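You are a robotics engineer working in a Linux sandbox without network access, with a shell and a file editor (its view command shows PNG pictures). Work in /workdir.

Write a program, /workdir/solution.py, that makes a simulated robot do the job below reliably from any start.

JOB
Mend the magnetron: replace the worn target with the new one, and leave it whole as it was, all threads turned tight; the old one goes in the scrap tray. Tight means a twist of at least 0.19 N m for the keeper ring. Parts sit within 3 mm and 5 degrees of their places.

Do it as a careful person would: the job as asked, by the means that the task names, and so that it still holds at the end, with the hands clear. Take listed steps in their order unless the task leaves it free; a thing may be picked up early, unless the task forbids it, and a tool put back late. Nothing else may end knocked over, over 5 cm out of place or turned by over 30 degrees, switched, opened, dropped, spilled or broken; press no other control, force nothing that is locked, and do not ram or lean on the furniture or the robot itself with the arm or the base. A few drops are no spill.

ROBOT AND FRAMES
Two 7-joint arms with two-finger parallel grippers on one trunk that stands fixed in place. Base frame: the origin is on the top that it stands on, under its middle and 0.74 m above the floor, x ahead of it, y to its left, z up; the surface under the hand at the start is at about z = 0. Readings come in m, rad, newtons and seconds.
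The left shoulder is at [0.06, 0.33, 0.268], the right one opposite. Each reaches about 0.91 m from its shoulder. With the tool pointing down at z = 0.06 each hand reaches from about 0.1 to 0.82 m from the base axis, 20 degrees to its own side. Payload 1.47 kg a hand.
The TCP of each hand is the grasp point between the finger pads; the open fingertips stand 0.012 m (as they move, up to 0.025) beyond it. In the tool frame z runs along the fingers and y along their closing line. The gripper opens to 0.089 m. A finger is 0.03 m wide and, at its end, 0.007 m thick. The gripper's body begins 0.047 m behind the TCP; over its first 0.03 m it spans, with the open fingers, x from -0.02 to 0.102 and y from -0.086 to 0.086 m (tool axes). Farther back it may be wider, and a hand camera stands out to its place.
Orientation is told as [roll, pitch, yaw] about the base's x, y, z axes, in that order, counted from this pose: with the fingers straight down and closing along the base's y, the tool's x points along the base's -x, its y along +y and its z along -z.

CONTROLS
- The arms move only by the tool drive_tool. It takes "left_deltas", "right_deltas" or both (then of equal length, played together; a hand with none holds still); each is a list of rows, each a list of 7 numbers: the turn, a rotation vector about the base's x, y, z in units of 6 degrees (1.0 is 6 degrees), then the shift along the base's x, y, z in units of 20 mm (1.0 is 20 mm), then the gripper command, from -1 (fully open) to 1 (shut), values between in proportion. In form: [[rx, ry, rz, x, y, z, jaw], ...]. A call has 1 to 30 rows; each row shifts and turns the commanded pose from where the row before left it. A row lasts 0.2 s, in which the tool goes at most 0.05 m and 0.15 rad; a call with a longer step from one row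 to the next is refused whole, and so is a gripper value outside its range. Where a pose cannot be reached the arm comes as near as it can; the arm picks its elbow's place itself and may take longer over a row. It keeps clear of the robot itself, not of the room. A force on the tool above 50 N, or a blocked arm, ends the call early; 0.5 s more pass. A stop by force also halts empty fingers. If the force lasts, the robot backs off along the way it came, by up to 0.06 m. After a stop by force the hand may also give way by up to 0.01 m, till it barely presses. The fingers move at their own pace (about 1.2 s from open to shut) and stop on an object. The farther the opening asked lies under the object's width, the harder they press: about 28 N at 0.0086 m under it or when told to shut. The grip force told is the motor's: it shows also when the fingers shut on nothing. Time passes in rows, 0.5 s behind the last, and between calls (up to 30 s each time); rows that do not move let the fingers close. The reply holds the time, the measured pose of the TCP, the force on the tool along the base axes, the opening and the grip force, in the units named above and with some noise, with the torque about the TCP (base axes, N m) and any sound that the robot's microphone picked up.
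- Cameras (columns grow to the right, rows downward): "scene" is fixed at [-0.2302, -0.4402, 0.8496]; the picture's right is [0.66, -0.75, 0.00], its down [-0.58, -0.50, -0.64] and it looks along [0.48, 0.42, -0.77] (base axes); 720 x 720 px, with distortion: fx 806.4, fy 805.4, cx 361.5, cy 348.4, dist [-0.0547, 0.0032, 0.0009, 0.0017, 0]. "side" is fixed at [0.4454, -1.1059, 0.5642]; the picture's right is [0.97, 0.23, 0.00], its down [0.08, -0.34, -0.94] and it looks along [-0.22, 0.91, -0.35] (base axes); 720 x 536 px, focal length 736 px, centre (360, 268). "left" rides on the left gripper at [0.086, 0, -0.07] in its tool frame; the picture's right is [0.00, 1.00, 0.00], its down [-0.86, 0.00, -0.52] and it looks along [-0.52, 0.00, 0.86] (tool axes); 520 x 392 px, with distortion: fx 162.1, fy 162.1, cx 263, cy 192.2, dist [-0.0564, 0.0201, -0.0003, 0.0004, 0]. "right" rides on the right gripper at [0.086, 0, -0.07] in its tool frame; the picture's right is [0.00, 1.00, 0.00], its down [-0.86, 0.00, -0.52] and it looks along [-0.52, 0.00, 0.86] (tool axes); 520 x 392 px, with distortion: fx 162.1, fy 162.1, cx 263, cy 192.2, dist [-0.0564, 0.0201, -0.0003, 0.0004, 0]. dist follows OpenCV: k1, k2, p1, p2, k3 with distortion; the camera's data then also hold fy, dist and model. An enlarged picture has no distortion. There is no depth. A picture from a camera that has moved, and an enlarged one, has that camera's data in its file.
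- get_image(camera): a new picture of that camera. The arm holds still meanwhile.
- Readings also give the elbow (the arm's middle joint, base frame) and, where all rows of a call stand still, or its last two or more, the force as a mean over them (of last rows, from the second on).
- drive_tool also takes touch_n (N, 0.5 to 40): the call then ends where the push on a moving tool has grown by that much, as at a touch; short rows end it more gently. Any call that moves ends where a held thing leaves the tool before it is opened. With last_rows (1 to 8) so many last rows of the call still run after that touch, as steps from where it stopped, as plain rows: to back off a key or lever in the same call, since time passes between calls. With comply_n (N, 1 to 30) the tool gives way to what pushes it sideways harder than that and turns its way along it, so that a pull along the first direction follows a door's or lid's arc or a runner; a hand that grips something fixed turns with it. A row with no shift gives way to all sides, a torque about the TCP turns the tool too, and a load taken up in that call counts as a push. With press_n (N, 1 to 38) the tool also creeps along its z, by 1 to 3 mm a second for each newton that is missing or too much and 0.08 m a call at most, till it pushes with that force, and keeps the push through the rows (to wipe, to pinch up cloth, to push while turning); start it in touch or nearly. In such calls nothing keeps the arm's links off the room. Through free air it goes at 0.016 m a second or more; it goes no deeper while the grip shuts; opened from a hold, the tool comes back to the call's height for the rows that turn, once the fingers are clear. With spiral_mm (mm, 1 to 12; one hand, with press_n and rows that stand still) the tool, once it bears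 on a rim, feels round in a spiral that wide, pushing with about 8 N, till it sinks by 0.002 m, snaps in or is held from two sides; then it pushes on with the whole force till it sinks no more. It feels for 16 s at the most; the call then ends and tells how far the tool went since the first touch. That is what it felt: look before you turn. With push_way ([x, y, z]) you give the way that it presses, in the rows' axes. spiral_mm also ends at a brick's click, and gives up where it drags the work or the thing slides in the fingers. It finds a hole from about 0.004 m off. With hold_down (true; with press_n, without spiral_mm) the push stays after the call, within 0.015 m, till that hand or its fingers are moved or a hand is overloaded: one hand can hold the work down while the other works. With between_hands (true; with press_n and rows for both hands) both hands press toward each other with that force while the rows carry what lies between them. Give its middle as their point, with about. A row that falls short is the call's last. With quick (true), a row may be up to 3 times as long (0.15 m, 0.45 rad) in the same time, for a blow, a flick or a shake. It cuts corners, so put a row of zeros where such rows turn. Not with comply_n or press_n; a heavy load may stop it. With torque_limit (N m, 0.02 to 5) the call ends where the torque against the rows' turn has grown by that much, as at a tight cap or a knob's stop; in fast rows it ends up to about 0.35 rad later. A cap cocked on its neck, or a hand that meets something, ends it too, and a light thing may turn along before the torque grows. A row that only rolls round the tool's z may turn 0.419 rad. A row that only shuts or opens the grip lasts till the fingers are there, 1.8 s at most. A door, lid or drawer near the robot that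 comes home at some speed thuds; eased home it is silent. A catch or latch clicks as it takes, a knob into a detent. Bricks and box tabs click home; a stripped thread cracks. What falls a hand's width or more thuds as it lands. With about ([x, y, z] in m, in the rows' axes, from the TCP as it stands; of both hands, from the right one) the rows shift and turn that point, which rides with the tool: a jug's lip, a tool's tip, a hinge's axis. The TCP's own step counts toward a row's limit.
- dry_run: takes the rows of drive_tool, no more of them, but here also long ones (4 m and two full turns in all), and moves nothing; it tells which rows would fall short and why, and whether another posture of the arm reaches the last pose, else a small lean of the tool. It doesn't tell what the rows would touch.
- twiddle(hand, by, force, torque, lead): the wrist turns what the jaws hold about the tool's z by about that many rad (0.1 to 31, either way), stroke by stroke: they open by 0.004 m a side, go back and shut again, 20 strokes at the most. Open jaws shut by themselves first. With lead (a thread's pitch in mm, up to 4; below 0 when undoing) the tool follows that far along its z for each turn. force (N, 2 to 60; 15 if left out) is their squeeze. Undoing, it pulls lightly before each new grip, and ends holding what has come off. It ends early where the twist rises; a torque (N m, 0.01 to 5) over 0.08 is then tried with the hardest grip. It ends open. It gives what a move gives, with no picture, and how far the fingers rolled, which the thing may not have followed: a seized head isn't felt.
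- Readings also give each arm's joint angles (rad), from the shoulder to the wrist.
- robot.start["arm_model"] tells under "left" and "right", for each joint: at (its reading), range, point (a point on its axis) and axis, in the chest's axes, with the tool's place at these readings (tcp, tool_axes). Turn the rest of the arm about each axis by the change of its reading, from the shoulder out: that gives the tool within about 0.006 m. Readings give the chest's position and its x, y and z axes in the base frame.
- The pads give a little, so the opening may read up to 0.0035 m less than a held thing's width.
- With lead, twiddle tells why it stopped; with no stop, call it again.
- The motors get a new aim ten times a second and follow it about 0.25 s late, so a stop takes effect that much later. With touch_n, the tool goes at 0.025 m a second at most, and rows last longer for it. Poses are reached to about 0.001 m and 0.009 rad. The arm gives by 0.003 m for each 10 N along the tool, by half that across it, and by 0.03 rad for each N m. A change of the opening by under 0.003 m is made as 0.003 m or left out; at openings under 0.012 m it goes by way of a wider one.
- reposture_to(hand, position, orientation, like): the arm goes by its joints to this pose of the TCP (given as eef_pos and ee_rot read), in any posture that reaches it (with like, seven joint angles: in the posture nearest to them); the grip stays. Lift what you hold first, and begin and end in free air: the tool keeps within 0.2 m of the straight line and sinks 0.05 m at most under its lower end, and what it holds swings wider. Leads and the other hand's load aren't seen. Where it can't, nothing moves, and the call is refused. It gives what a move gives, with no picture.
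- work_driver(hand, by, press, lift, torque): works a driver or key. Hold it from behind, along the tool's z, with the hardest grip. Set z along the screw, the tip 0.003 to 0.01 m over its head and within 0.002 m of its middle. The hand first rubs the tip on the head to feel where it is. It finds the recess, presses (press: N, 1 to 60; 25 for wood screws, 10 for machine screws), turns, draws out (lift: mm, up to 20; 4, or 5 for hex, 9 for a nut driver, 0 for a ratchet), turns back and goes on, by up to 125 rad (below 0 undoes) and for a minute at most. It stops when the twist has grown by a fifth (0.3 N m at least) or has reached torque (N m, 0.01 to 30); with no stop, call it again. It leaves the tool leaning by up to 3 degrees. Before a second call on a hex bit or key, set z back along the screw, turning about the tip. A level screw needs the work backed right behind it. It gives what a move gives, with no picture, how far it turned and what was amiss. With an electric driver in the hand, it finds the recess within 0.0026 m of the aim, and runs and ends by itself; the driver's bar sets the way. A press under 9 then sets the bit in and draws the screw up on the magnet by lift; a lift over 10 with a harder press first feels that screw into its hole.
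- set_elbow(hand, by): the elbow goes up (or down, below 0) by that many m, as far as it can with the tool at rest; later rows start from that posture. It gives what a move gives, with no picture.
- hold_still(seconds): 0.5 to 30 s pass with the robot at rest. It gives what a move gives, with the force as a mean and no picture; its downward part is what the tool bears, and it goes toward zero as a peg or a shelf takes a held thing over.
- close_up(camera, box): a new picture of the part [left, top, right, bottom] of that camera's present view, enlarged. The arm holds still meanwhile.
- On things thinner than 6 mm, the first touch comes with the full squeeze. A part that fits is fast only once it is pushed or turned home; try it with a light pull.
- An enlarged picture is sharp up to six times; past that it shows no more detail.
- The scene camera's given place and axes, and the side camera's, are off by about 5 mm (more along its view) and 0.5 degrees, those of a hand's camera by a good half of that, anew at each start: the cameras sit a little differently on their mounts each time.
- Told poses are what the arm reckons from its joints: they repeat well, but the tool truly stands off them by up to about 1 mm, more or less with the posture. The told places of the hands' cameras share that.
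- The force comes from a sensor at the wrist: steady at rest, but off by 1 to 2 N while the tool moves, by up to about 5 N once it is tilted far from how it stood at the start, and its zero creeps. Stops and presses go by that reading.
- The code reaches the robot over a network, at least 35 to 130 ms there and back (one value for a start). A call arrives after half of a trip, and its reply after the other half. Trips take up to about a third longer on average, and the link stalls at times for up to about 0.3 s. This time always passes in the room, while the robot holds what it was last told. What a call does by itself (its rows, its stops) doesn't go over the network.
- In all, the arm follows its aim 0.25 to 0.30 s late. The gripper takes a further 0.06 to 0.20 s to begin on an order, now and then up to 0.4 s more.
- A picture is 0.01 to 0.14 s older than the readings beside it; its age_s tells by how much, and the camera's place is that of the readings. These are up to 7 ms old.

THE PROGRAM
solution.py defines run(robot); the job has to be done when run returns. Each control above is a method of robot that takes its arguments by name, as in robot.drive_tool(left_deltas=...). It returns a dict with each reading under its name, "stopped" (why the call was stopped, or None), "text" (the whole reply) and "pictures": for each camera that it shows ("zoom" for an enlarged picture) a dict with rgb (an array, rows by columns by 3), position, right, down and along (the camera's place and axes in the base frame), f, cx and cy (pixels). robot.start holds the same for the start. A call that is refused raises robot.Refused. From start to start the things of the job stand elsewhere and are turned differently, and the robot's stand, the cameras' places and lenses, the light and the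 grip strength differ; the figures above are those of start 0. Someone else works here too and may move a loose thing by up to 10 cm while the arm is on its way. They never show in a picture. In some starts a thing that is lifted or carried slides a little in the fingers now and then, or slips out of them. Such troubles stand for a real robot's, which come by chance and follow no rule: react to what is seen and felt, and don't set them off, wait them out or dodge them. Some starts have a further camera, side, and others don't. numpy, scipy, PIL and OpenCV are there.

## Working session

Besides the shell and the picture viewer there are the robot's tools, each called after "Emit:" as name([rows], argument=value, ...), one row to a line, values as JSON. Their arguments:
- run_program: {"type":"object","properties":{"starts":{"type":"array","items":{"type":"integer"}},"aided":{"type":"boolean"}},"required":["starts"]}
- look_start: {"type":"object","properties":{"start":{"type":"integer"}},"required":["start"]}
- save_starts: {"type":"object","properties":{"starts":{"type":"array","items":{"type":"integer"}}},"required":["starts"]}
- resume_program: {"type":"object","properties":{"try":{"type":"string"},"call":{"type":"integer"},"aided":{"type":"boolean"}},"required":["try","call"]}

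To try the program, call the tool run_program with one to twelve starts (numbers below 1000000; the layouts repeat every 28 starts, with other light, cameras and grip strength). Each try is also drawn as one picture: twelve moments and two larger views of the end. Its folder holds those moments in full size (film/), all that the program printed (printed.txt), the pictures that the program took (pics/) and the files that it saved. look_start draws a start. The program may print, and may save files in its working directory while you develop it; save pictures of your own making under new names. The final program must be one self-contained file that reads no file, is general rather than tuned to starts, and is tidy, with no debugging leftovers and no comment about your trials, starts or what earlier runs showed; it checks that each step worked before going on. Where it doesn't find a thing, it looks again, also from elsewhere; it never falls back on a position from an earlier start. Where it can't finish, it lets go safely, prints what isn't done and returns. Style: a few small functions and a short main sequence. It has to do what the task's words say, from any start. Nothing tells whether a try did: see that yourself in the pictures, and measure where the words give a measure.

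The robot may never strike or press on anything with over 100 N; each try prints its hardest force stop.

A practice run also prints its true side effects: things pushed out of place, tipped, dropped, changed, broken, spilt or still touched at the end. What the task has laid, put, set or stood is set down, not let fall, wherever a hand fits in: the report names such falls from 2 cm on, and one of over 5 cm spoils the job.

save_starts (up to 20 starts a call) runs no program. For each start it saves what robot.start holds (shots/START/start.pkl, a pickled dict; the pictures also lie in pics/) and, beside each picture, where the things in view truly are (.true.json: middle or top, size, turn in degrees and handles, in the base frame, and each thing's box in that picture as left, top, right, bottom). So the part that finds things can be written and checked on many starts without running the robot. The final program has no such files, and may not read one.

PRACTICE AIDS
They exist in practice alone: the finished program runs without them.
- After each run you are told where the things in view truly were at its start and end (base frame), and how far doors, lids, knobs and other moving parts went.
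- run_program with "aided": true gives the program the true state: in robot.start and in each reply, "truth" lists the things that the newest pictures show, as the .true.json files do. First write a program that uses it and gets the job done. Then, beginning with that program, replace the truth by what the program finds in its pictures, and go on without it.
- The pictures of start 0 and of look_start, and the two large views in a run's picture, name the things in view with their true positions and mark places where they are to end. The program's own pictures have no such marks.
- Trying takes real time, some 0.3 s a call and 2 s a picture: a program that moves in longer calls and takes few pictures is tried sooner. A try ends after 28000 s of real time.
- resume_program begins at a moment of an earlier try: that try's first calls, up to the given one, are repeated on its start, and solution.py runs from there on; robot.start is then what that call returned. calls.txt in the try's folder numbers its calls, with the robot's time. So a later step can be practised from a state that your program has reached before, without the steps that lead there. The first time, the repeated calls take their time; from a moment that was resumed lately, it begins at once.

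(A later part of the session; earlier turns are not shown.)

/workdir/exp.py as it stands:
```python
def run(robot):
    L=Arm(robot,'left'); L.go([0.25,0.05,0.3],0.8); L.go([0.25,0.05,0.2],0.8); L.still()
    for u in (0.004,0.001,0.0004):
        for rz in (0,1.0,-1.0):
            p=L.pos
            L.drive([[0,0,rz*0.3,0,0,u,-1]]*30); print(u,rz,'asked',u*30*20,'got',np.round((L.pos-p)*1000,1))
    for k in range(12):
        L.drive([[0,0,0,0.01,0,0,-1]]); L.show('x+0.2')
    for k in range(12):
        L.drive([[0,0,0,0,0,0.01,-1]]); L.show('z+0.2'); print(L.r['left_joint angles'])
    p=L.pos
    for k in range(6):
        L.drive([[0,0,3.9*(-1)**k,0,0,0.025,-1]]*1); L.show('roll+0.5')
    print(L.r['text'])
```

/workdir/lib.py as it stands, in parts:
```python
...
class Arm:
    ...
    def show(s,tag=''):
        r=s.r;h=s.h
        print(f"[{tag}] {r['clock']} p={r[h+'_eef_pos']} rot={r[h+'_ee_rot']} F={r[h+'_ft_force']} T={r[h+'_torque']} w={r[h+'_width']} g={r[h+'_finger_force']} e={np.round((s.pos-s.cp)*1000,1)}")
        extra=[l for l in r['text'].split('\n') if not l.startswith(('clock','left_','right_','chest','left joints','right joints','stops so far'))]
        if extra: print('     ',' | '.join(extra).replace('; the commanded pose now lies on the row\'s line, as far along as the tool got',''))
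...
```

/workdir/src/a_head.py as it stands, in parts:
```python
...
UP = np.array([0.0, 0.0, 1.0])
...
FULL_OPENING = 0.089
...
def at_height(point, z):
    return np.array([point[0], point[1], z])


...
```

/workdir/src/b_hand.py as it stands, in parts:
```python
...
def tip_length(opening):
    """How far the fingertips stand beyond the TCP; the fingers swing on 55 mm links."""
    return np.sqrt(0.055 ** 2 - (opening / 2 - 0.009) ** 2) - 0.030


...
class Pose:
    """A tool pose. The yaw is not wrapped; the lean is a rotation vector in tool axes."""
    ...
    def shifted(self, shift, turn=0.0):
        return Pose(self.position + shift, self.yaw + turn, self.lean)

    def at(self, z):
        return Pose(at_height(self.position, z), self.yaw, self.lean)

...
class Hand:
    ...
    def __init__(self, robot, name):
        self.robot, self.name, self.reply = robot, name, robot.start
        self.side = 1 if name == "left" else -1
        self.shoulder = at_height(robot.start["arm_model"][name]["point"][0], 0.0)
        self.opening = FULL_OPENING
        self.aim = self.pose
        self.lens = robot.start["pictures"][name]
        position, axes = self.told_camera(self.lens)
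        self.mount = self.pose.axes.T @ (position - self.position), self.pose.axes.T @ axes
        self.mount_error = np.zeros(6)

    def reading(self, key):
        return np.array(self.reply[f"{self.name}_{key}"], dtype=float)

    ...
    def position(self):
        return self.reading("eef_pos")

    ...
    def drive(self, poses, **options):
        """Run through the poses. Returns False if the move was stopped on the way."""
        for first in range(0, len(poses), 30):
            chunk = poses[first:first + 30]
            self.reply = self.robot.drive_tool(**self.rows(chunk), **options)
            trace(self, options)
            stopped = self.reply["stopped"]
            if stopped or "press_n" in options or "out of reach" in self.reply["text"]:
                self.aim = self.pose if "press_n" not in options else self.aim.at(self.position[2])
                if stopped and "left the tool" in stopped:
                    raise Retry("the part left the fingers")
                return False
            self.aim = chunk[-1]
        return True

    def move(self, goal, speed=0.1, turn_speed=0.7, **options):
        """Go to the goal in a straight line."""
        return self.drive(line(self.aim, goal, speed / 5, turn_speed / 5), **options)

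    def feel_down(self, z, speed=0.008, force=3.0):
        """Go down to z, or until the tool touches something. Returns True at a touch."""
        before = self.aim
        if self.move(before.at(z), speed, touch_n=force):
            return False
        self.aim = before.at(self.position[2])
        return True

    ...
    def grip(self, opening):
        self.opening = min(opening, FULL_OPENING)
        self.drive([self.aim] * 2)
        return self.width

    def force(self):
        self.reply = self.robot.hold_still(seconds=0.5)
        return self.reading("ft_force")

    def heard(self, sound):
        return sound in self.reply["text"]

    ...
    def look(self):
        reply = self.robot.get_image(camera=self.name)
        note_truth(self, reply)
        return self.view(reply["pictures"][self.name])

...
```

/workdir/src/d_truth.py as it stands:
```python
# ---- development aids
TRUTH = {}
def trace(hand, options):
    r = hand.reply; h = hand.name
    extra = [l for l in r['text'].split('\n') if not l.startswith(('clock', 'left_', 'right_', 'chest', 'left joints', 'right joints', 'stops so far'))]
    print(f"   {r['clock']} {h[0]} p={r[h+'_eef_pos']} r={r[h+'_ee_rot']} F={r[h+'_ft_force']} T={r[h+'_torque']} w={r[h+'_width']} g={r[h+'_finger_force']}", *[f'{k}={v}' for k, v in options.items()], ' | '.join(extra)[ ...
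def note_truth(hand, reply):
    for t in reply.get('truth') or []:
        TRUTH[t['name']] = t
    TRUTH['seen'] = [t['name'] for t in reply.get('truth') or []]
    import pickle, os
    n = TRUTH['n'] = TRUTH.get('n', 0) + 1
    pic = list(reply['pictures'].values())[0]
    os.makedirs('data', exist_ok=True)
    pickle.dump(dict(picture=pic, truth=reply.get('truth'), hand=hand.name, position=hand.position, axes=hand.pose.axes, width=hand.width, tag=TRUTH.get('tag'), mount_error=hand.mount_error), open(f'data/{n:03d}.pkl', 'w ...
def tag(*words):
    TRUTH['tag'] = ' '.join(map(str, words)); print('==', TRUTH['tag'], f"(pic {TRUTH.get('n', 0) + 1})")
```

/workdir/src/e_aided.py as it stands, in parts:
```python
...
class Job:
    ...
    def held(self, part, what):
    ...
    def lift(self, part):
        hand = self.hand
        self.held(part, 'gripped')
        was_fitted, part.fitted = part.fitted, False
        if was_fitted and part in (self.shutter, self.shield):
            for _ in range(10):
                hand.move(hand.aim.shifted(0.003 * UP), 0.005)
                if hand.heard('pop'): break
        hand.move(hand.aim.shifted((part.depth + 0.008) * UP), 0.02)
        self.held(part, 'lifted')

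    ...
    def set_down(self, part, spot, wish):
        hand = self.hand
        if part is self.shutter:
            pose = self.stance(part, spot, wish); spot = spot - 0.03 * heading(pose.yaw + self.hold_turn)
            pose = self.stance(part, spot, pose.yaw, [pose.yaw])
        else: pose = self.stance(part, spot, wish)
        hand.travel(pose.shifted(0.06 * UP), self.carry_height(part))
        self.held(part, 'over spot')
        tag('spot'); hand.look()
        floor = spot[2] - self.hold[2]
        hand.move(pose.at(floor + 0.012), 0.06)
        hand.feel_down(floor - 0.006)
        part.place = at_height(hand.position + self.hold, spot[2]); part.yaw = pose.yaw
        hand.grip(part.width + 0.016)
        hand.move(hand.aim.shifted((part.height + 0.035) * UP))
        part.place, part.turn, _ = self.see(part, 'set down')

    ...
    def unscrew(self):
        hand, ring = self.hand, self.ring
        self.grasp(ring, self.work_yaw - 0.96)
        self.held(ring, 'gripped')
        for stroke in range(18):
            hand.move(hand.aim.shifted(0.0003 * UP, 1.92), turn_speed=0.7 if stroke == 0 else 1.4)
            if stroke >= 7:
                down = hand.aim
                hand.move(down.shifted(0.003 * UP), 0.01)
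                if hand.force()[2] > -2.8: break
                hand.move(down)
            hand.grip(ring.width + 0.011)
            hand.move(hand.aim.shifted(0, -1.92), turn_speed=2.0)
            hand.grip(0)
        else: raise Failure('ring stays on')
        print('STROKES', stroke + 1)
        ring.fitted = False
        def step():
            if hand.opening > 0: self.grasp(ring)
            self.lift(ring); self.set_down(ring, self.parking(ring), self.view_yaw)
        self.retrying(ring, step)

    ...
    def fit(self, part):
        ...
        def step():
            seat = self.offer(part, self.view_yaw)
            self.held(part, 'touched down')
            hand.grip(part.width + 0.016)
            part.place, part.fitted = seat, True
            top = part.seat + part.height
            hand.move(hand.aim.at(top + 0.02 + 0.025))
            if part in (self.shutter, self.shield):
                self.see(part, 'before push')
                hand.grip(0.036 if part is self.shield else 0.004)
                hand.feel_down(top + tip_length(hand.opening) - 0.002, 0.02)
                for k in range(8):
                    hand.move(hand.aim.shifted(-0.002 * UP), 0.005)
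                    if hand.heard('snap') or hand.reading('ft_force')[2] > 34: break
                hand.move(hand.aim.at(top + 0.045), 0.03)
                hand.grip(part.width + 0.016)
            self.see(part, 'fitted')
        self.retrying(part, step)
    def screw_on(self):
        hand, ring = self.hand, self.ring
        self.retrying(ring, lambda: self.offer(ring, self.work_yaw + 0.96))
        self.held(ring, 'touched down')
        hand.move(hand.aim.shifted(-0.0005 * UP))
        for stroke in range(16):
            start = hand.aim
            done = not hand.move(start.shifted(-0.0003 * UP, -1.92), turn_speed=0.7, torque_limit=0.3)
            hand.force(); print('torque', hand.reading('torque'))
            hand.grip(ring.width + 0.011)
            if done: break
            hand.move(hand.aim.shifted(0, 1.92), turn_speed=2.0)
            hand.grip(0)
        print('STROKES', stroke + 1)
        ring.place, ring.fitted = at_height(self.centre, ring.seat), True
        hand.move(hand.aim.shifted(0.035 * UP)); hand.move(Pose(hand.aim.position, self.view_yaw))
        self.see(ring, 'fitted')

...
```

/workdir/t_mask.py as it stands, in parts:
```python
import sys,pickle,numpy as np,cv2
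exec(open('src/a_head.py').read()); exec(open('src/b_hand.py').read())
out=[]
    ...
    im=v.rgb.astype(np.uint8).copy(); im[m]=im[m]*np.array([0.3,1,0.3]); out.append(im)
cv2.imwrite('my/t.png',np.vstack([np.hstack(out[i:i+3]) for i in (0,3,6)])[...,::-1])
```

```bash
cd /workdir; ls runs/012_start1 runs/012_start1/data | head -20 | tr '\n' ' '; grep -v "^   [0-9]" runs/012_start1/printed.txt | cut -c1-130 | grep -v "^==" | head -90; grep -E "pop|snap|thud|reach" runs/012_start1/printed.txt | cut -c1-170 | head
```

```text
runs/012_start1: calls.txt data film film.png free.png pics printed.txt solution.py  runs/012_start1/data: 001.pkl 002.pkl 003.pkl 004.pkl 005.pkl 006.pkl 007.pkl 008.pkl 009.pkl stance shutter [ 0.21  -0.086  0.144] 3.14 0.23 0.012
truth shutter [ 0.21   -0.0855  0.101 ] 90 tilt 0 off [0.  0.5 0. ] True
truth shutter [ 0.21   -0.0855  0.101 ] 90 tilt 0 off [ 0.  0. -0.] True
truth shutter [ 0.21   -0.0855  0.127 ] 90 tilt 0 off [0.1 0.  0.3] True
parking shutter [ 0.32  -0.195  0.   ] 0.2081202713811216
stance shutter [ 0.32  -0.195  0.043] 2.88 0.01 0.089
stance shutter [ 0.312 -0.224  0.043] 2.88 0.0 0.101
truth shutter [ 0.3132 -0.2253  0.06  ] 76 tilt 0 off [ 0.1 -0.7 -0.3] True
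truth shutter [ 0.3132 -0.2253  0.    ] 76 tilt 0 off [-0.3  0.   0. ] True
stance chimney [ 0.21  -0.02   0.104] 2.07 0.0 0.034
truth chimney [ 0.21  -0.02   0.075] 90 tilt 0 off [0. 0. 0.] True
truth chimney [ 0.21  -0.02   0.075] 90 tilt 0 off [0. 0. 0.] True
truth chimney [ 0.21  -0.02   0.091] 90 tilt 0 off [ 0.1  0.2 -0.8] True
parking chimney [0.31  0.095 0.   ] 0.17277218425704322
stance chimney [0.31  0.095 0.029] 2.07 0.0 0.027
truth chimney [0.31  0.095 0.06 ] 90 tilt 0 off [0.1 0.2 0.8] True
truth chimney [0.31  0.095 0.   ] 90 tilt 0 off [ 0.  -0.3  0. ] True
stance ground shield [ 0.21  -0.02   0.079] 2.07 0.06 0.014
truth ground shield [ 0.21  -0.02   0.032] 90 tilt 0 off [0. 0. 0.] True
truth ground shield [ 0.21  -0.02   0.032] 90 tilt 0 off [0. 0. 0.] True
truth ground shield [ 0.21  -0.019  0.083] 90 tilt 0 off [0.3 0.5 0.1] True
parking ground shield [ 0.335 -0.055  0.   ] 0.25086446991217376
stance ground shield [ 0.335 -0.055  0.047] 2.07 0.02 0.029
truth ground shield [ 0.335 -0.055  0.06 ] 90 tilt 0 off [-0.4 -0.2  0.5] True
truth ground shield [ 0.335 -0.055  0.   ] 90 tilt 0 off [ 0.5 -0.4  0. ] True
stance keeper ring [ 0.21 -0.02  0.08] 0.87 0.01 0.015
truth keeper ring [ 0.21   -0.02    0.0545] 90 tilt 0 off [ 0.   0.  -0.5] True
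truth keeper ring [ 0.21   -0.02    0.0545] 90 tilt 0 off [0. 0. 0.] True
STROKES 10
truth keeper ring [ 0.209  -0.021   0.0605] 109 tilt 0 off [-0.9 -0.4  0.7] True
truth keeper ring [ 0.21   -0.02    0.0815] 109 tilt 0 off [0.6 0.6 0.7] True
parking keeper ring [0.33  0.205 0.   ] 0.25500000000000056
stance keeper ring [0.33  0.205 0.025] 2.07 0.0 0.041
truth keeper ring [0.33   0.205  0.0605] 67 tilt 0 off [ 0.1 -0.2 -0.4] True
truth keeper ring [0.33   0.205  0.0005] 67 tilt 0 off [-0.1 -0.2  0.5] True
stance worn target [ 0.21  -0.02   0.087] 2.07 0.0 0.022
truth worn target [ 0.21 -0.02  0.06] 90 tilt 0 off [0. 0. 0.] True
truth worn target [ 0.21 -0.02  0.06] 90 tilt 0 off [0. 0. 0.] True
truth worn target [ 0.21 -0.02  0.07] 90 tilt 0 off [ 0.4 -0.4  0.4] True
stance worn target [0.215 0.18  0.031] 2.07 0.0 0.038
truth worn target [0.215 0.18  0.064] 90 tilt 0 off [-0.1 -0.3 -0.1] True
truth worn target [0.215 0.18  0.004] 90 tilt 0 off [-0.4  1.   0. ] True
stance new target [ 0.139 -0.171  0.052] 2.07 0.0 0.031
truth new target [ 0.139 -0.171  0.026] 78 tilt 0 off [0. 0. 0.] True
truth new target [ 0.139 -0.171  0.026] 78 tilt 0 off [0. 0. 0.] True
truth new target [ 0.139 -0.171  0.036] 78 tilt 0 off [-0.2 -0.5 -0.4] True
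truth new target [ 0.21  -0.02   0.071] 78 tilt 0 off [-0.6  0.1  0.8] True
short of seat 0.6 [-0.1  0.2  0. ]
truth new target [ 0.21 -0.02  0.06] 78 tilt 0 off [ 1.1  0.1 -0.6] True
truth new target [ 0.21 -0.02  0.06] 78 tilt 0 off [0. 0. 0.] True
stance keeper ring [0.33  0.205 0.026] 2.07 0.0 0.041
truth keeper ring [0.33   0.205  0.0005] 67 tilt 0 off [0. 0. 0.] True
truth keeper ring [0.33   0.205  0.0005] 67 tilt 0 off [0. 0. 0.] True
truth keeper ring [0.331  0.205  0.0205] 67 tilt 0 off [ 0.7 -0.2 -0.2] True
truth keeper ring [ 0.21   -0.02    0.0755] 94 tilt 0 off [-1.2  0.9 -0. ] True
short of seat 3.0 [ 0.2  0.4 -0.8]
truth keeper ring [ 0.21   -0.02    0.0595] 93 tilt 0 off [ 0.5 -0.5  0.1] True
torque [-0.04 -0.03  0.02]
torque [ 0.01 -0.01 -0.01]
torque [-0.02 -0.01 -0.04]
torque [ 0.   -0.1   0.03]
torque [-0.01 -0.03 -0.05]
torque [-0.01  0.   -0.02]
torque [ 0.02 -0.02 -0.04]
torque [ 0.   -0.04  0.04]
torque [-0.01 -0.04  0.03]
torque [ 0.03 -0.01 -0.04]
torque [ 0.04 -0.01 -0.18]
STROKES 11
truth keeper ring [ 0.21   -0.02    0.0545] 352 tilt 0 off [ 0.   0.  -0.5] True
stance ground shield [ 0.335 -0.055  0.047] 2.07 0.02 0.029
truth ground shield [ 0.335 -0.055  0.   ] 90 tilt 0 off [0. 0. 0.] True
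truth ground shield [ 0.335 -0.055  0.   ] 90 tilt 0 off [0. 0. 0.] True
truth ground shield [ 0.335 -0.055  0.047] 90 tilt 0 off [-0.1 -0.2 -0.6] True
truth ground shield [ 0.209 -0.019  0.08 ] 90 tilt 0 off [-0.5  0.6  0.3] True
short of seat 1.3 [ 0.2 -0.3 -2.3]
truth ground shield [ 0.21  -0.02   0.034] 90 tilt 0 off [ 0.1 -0.2  0.4] True
truth ground shield [ 0.21  -0.02   0.033] 90 tilt 0 off [0. 0. 1.] True
RETRY ground shield the part left the fingers
now at {'name': 'ground shield', 'centre': [0.21, -0.02, 0.057], 'size': [0.059, 0.059, 0.05], 'yaw': -90.0, 'tilt': 0, 'foot_top_
stance ground shield [ 0.21  -0.02   0.079] 2.07 0.06 0.014
truth ground shield [ 0.21  -0.02   0.032] 90 tilt 0 off [0. 0. 0.] True
truth ground shield [ 0.21  -0.02   0.032] 90 tilt 0 off [ 0.  0. -0.] True
truth ground shield [ 0.21 -0.02  0.08] 89 tilt 0 off [ 0.7 -0.4 -0.1] True
truth ground shield [ 0.21 -0.02  0.08] 89 tilt 0 off [-0.1  0.5  0. ] True
short of seat 1.6 [ 0.8 -0.5 -2.5]
truth ground shield [ 0.21  -0.02   0.034] 89 tilt 0 off [-0.2 -0.5  0.3] True
truth ground shield [ 0.21  -0.02   0.033] 89 tilt 0 off [0. 0. 1.] True
RETRY ground shield the part left the fingers
now at {'name': 'ground shield', 'centre': [0.21, -0.02, 0.057], 'size': [0.059, 0.059, 0.05], 'yaw': -91.0, 'tilt': 0, 'foot_top_
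   49.0 l p=[0.2098, -0.0855, 0.1489] r=[-0.005, 0.0, 3.136] F=[-0.4, -0.4, -1.0] T=[0.02, 0.0, -0.01] w=0.0219 g=26.5 heard: pop
   100.6 l p=[0.2104, -0.0198, 0.0817] r=[0.0, -0.002, 2.07] F=[0.2, -0.1, -2.0] T=[-0.01, -0.01, -0.01] w=0.0589 g=26.7 heard: pop
   434.0 l p=[0.2116, -0.0217, 0.1035] r=[0.0, -0.005, 2.079] F=[-0.7, 3.6, 12.9] T=[0.11, -0.01, -0.1] w=0.0464 g=3.4 heard: snap
   449.6 l p=[0.2097, -0.0196, 0.127] r=[0.002, 0.002, 2.072] F=[0.4, -0.1, -2.2] T=[0.01, 0.04, -0.02] w=0.0589 g=26.6 heard: pop
   470.6 l p=[0.2106, -0.0211, 0.1056] r=[-0.003, -0.003, 2.073] F=[-1.4, 5.9, 17.0] T=[0.2, -0.02, 0.01] w=0.0389 g=3.4 heard: snap
   488.9 l p=[0.21, -0.0201, 0.1273] r=[0.0, 0.001, 2.074] F=[0.0, -0.3, -2.3] T=[0.05, -0.02, -0.02] w=0.0589 g=26.4 heard: pop
   511.2 l p=[0.2101, -0.0213, 0.104] r=[-0.003, -0.003, 2.068] F=[-0.9, 4.2, 15.1] T=[0.17, -0.09, 0.01] w=0.044 g=5.5 heard: snap
   526.8 l p=[0.2106, -0.0198, 0.127] r=[-0.002, 0.0, 2.07] F=[0.0, -0.2, -2.3] T=[0.05, -0.02, -0.02] w=0.0589 g=26.9 heard: pop
   548.5 l p=[0.2104, -0.0212, 0.1057] r=[-0.004, 0.0, 2.072] F=[-1.8, 4.7, 18.0] T=[0.28, -0.04, 0.0] w=0.0373 g=3.4 heard: snap
```

```bash
cd /workdir && cat > show.py <<'E'
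# python show.py run ncols height n1 n2 a-b ...
import sys,glob,pickle,numpy as np,cv2
run=glob.glob(f'runs/{sys.argv[1]}*')[0]; nc=int(sys.argv[2]); h=int(sys.argv[3]); ns=[]
for a in sys.argv[4:]:
    if '-' in a: x,y=map(int,a.split('-')); ns+=range(x,y+1)
    else: ns.append(int(a))
ims=[]
for n in ns:
    d=pickle.load(open(f'{run}/data/{n:03d}.pkl','rb')); im=np.array(d['picture']['rgb']).astype(np.uint8)
    im=cv2.resize(im,(int(520*h/392),h),interpolation=cv2.INTER_AREA if h<392 else cv2.INTER_CUBIC)
    cv2.putText(im,f"{n} {d['tag']}",(3,14),0,0.45,(255,255,0),1); ims.append(im)
while len(ims)%nc: ims.append(ims[0]*0)
cv2.imwrite('my/t.png',np.vstack([np.hstack(ims[i:i+nc]) for i in range(0,len(ims),nc)])[...,::-1])
E
python show.py 012 4 300 1-20; grep -n "torque_limit" runs/012_start1/printed.txt | tail -2 | cut -c1-250
```

```text
276:   380.8 l p=[0.2098, -0.02, 0.0813] r=[-0.001, -0.001, 0.608] F=[0.0, 0.0, 0.0] T=[0.04, -0.01, 0.01] w=0.0508 g=27.0 torque_limit=0.3 
281:   389.7 l p=[0.2099, -0.0203, 0.0812] r=[-0.001, 0.0, 1.178] F=[0.1, -0.6, 0.0] T=[0.06, -0.01, -0.2] w=0.0508 g=25.4 torque_limit=0.3 stopped in row 11 (left hand): the torque grew by the amount asked; the commanded pose is now the measured one
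```

View /workdir/my/t.png

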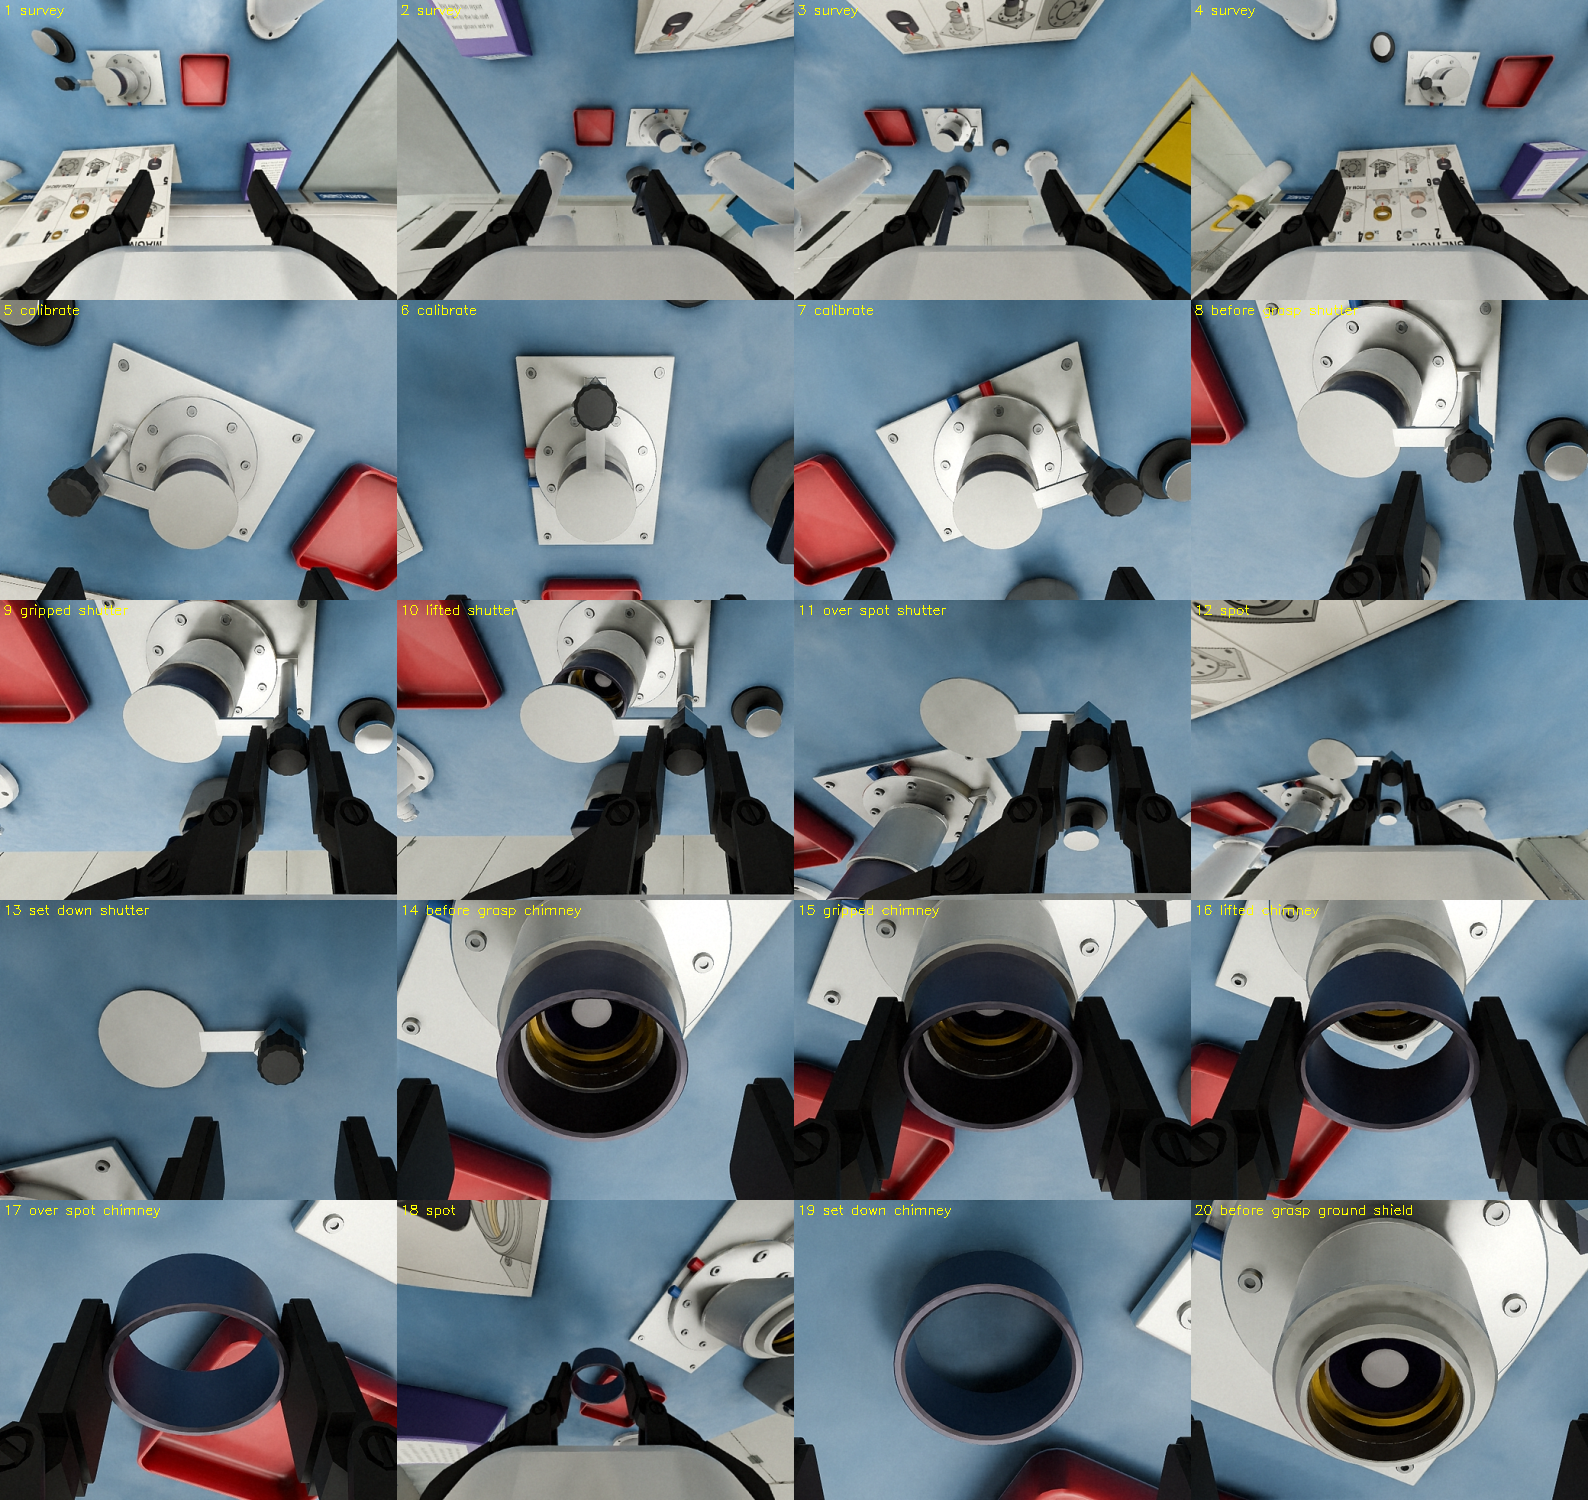

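```bash
cd /workdir && python show.py 012 4 300 22 23 25 26 27 28 29 30 32 33 35 38 39 41 42 43 44 45 46 49
```

```text
(no output)
```

View /workdir/my/t.png

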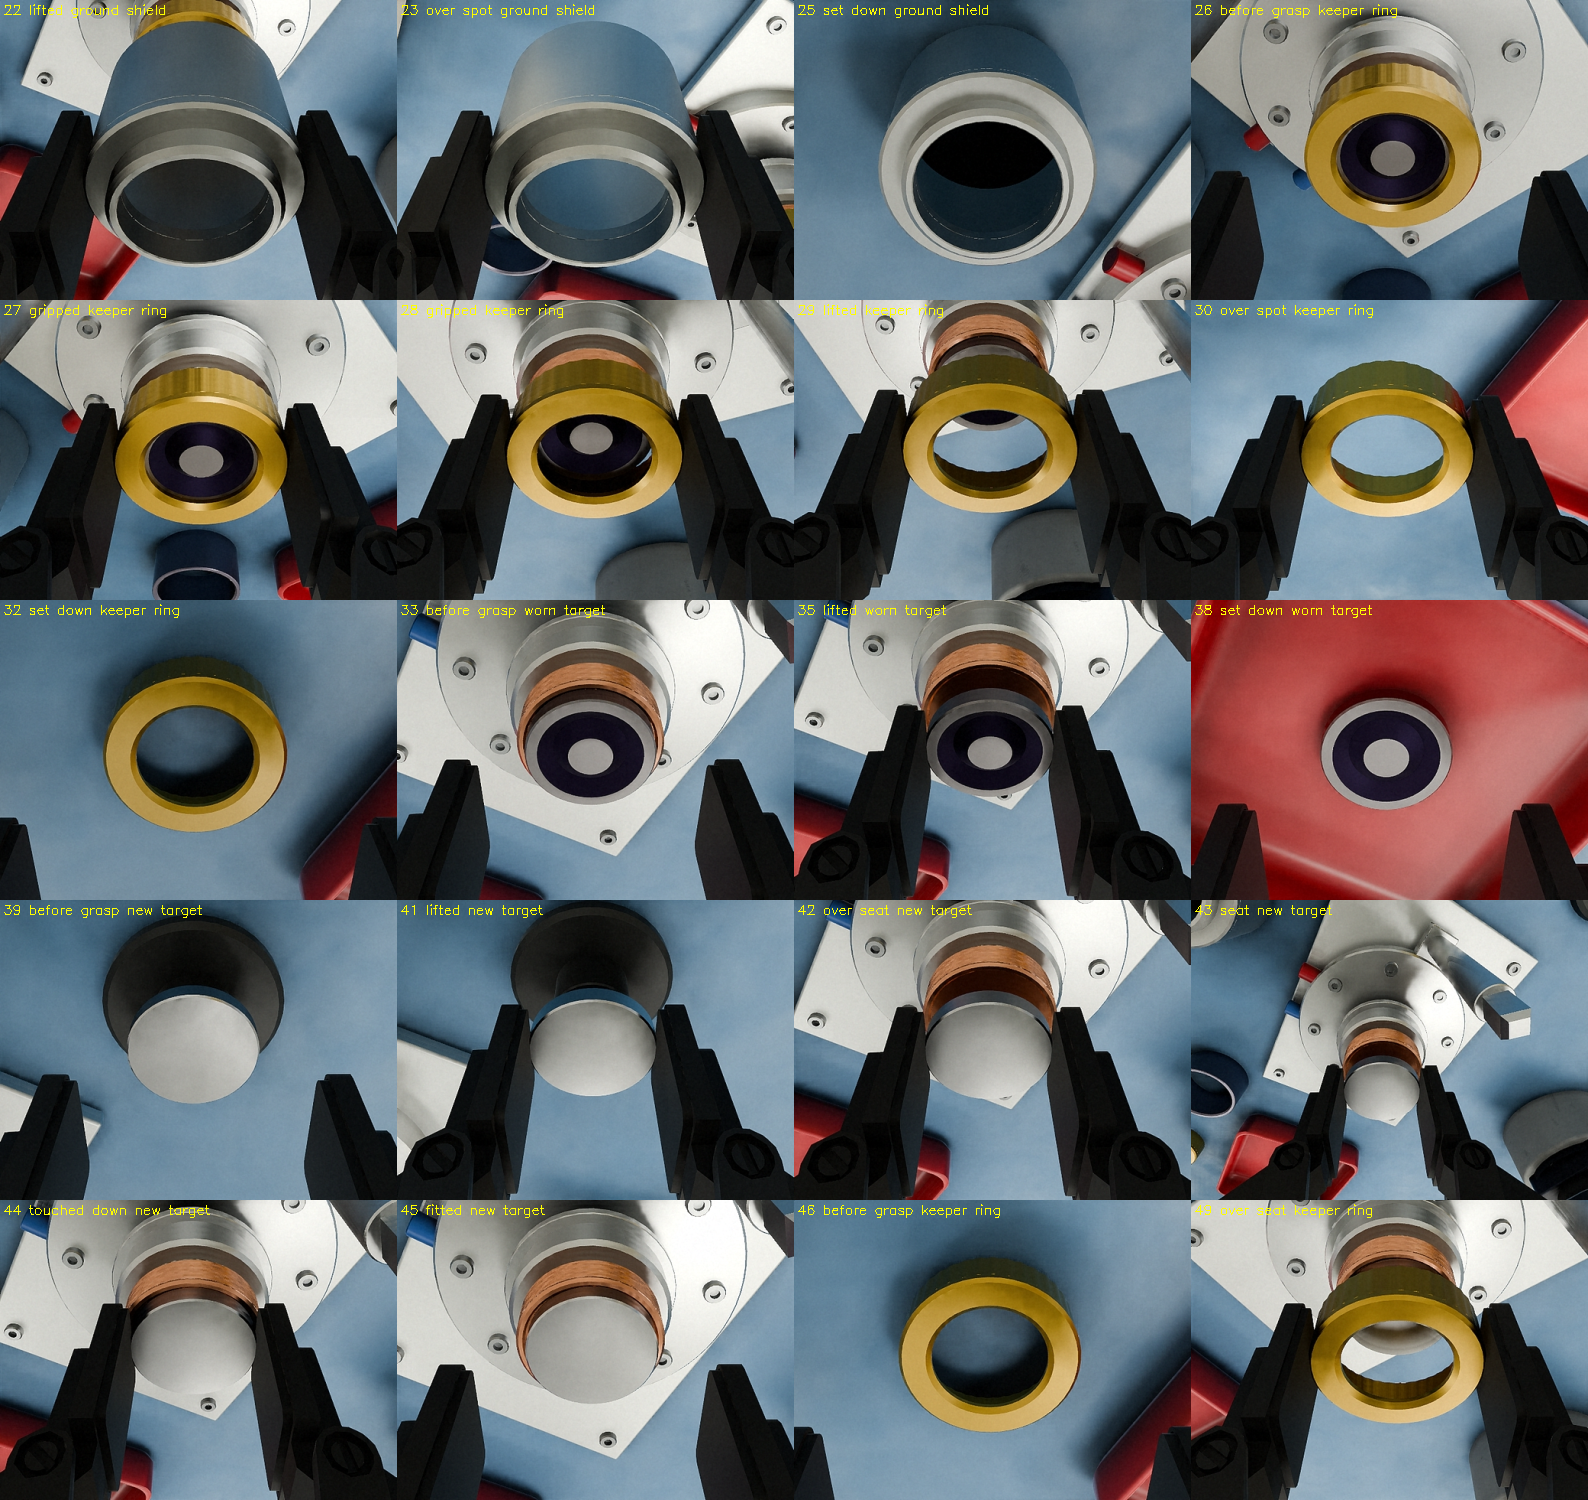

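```bash
cd /workdir && python - <<'E'
s=open('src/b_hand.py').read()
s=s.replace('''        self.opening = FULL_OPENING
        self.aim = self.pose
''','''        self.opening, self.loaded, self.sounds = FULL_OPENING, False, ""
        self.aim = self.pose
''')
s=s.replace('''            trace(self, options)
''','''            trace(self, options)
            self.sounds += self.reply["text"]
''')
s=s.replace('''if stopped and "left the tool" in stopped:''','''if self.loaded and "left the tool" in str(stopped):''')
s=s.replace('''        self.opening = min(opening, FULL_OPENING)
''','''        self.opening, self.loaded = min(opening, FULL_OPENING), False
''')
s=s.replace('''        return sound in self.reply["text"]''','''        return sound in self.sounds''')
open('src/b_hand.py','w').write(s)
s=open('src/e_aided.py').read()
s=s.replace('''        self.held(part, 'gripped')
        was_fitted''','''        self.held(part, 'gripped'); hand.loaded = True; hand.sounds = ''
        was_fitted''')
s=s.replace('''        tag('spot'); hand.look()
''','')
s=s.replace('''                hand.grip(0.036 if part is self.shield else 0.004)
                hand.feel_down(top + tip_length(hand.opening) - 0.002, 0.02)
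                for k in range(8):
                    hand.move(hand.aim.shifted(-0.002 * UP), 0.005)
                    if hand.heard('snap') or hand.reading('ft_force')[2] > 34: break
                hand.move(hand.aim.at(top + 0.045), 0.03)
                hand.grip(part.width + 0.016)
''','''                if part is self.shield:
                    hand.move(Pose(at_height(seat, top - 0.004 + tip_length(0.045)), hand.aim.yaw), 0.05); hand.grip(0)
                else:
                    hand.grip(0); hand.feel_down(top + tip_length(0) - 0.002, 0.02)
                for k in range(12):
                    hand.move(hand.aim.shifted(-0.002 * UP), 0.005)
                    if hand.heard('snap') or hand.reading('ft_force')[2] > 36: break
                hand.move(hand.aim.at(hand.position[2]), 0.02)
                hand.grip(part.width + 0.016)
                hand.move(hand.aim.at(top + 0.045), 0.05)
''')
s=s.replace('''            hand.force(); print('torque', hand.reading('torque'))
''','''            if done:
                for k in range(12):
                    hand.move(hand.aim.shifted(0, -0.04), turn_speed=0.1); hand.force(); print('torque', hand.reading('torque'))
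                    if hand.reading('torque')[2] < -0.33: break
''')
s=s.replace("hand.move(start.shifted(-0.0003 * UP, -1.92), turn_speed=0.7,","hand.move(start.shifted(-0.0003 * UP, -1.92), turn_speed=1.0,")
s=s.replace('''        for stroke in range(18):
            hand.move(hand.aim.shifted(0.0003 * UP, 1.92), turn_speed=0.7 if stroke == 0 else 1.4)
''','''        for k in range(6):
            hand.move(hand.aim.shifted(0, 0.03), turn_speed=0.1)
        for stroke in range(18):
            hand.move(hand.aim.shifted(0.0003 * UP, 1.92 if stroke else 1.74), turn_speed=0.7 if stroke == 0 else 1.4)
''')
open('src/e_aided.py','w').write(s)
E
cat src/a_head.py src/b_hand.py src/c_bench.py src/d_truth.py src/e_aided.py > solution.py
```

```text
(no output)
```

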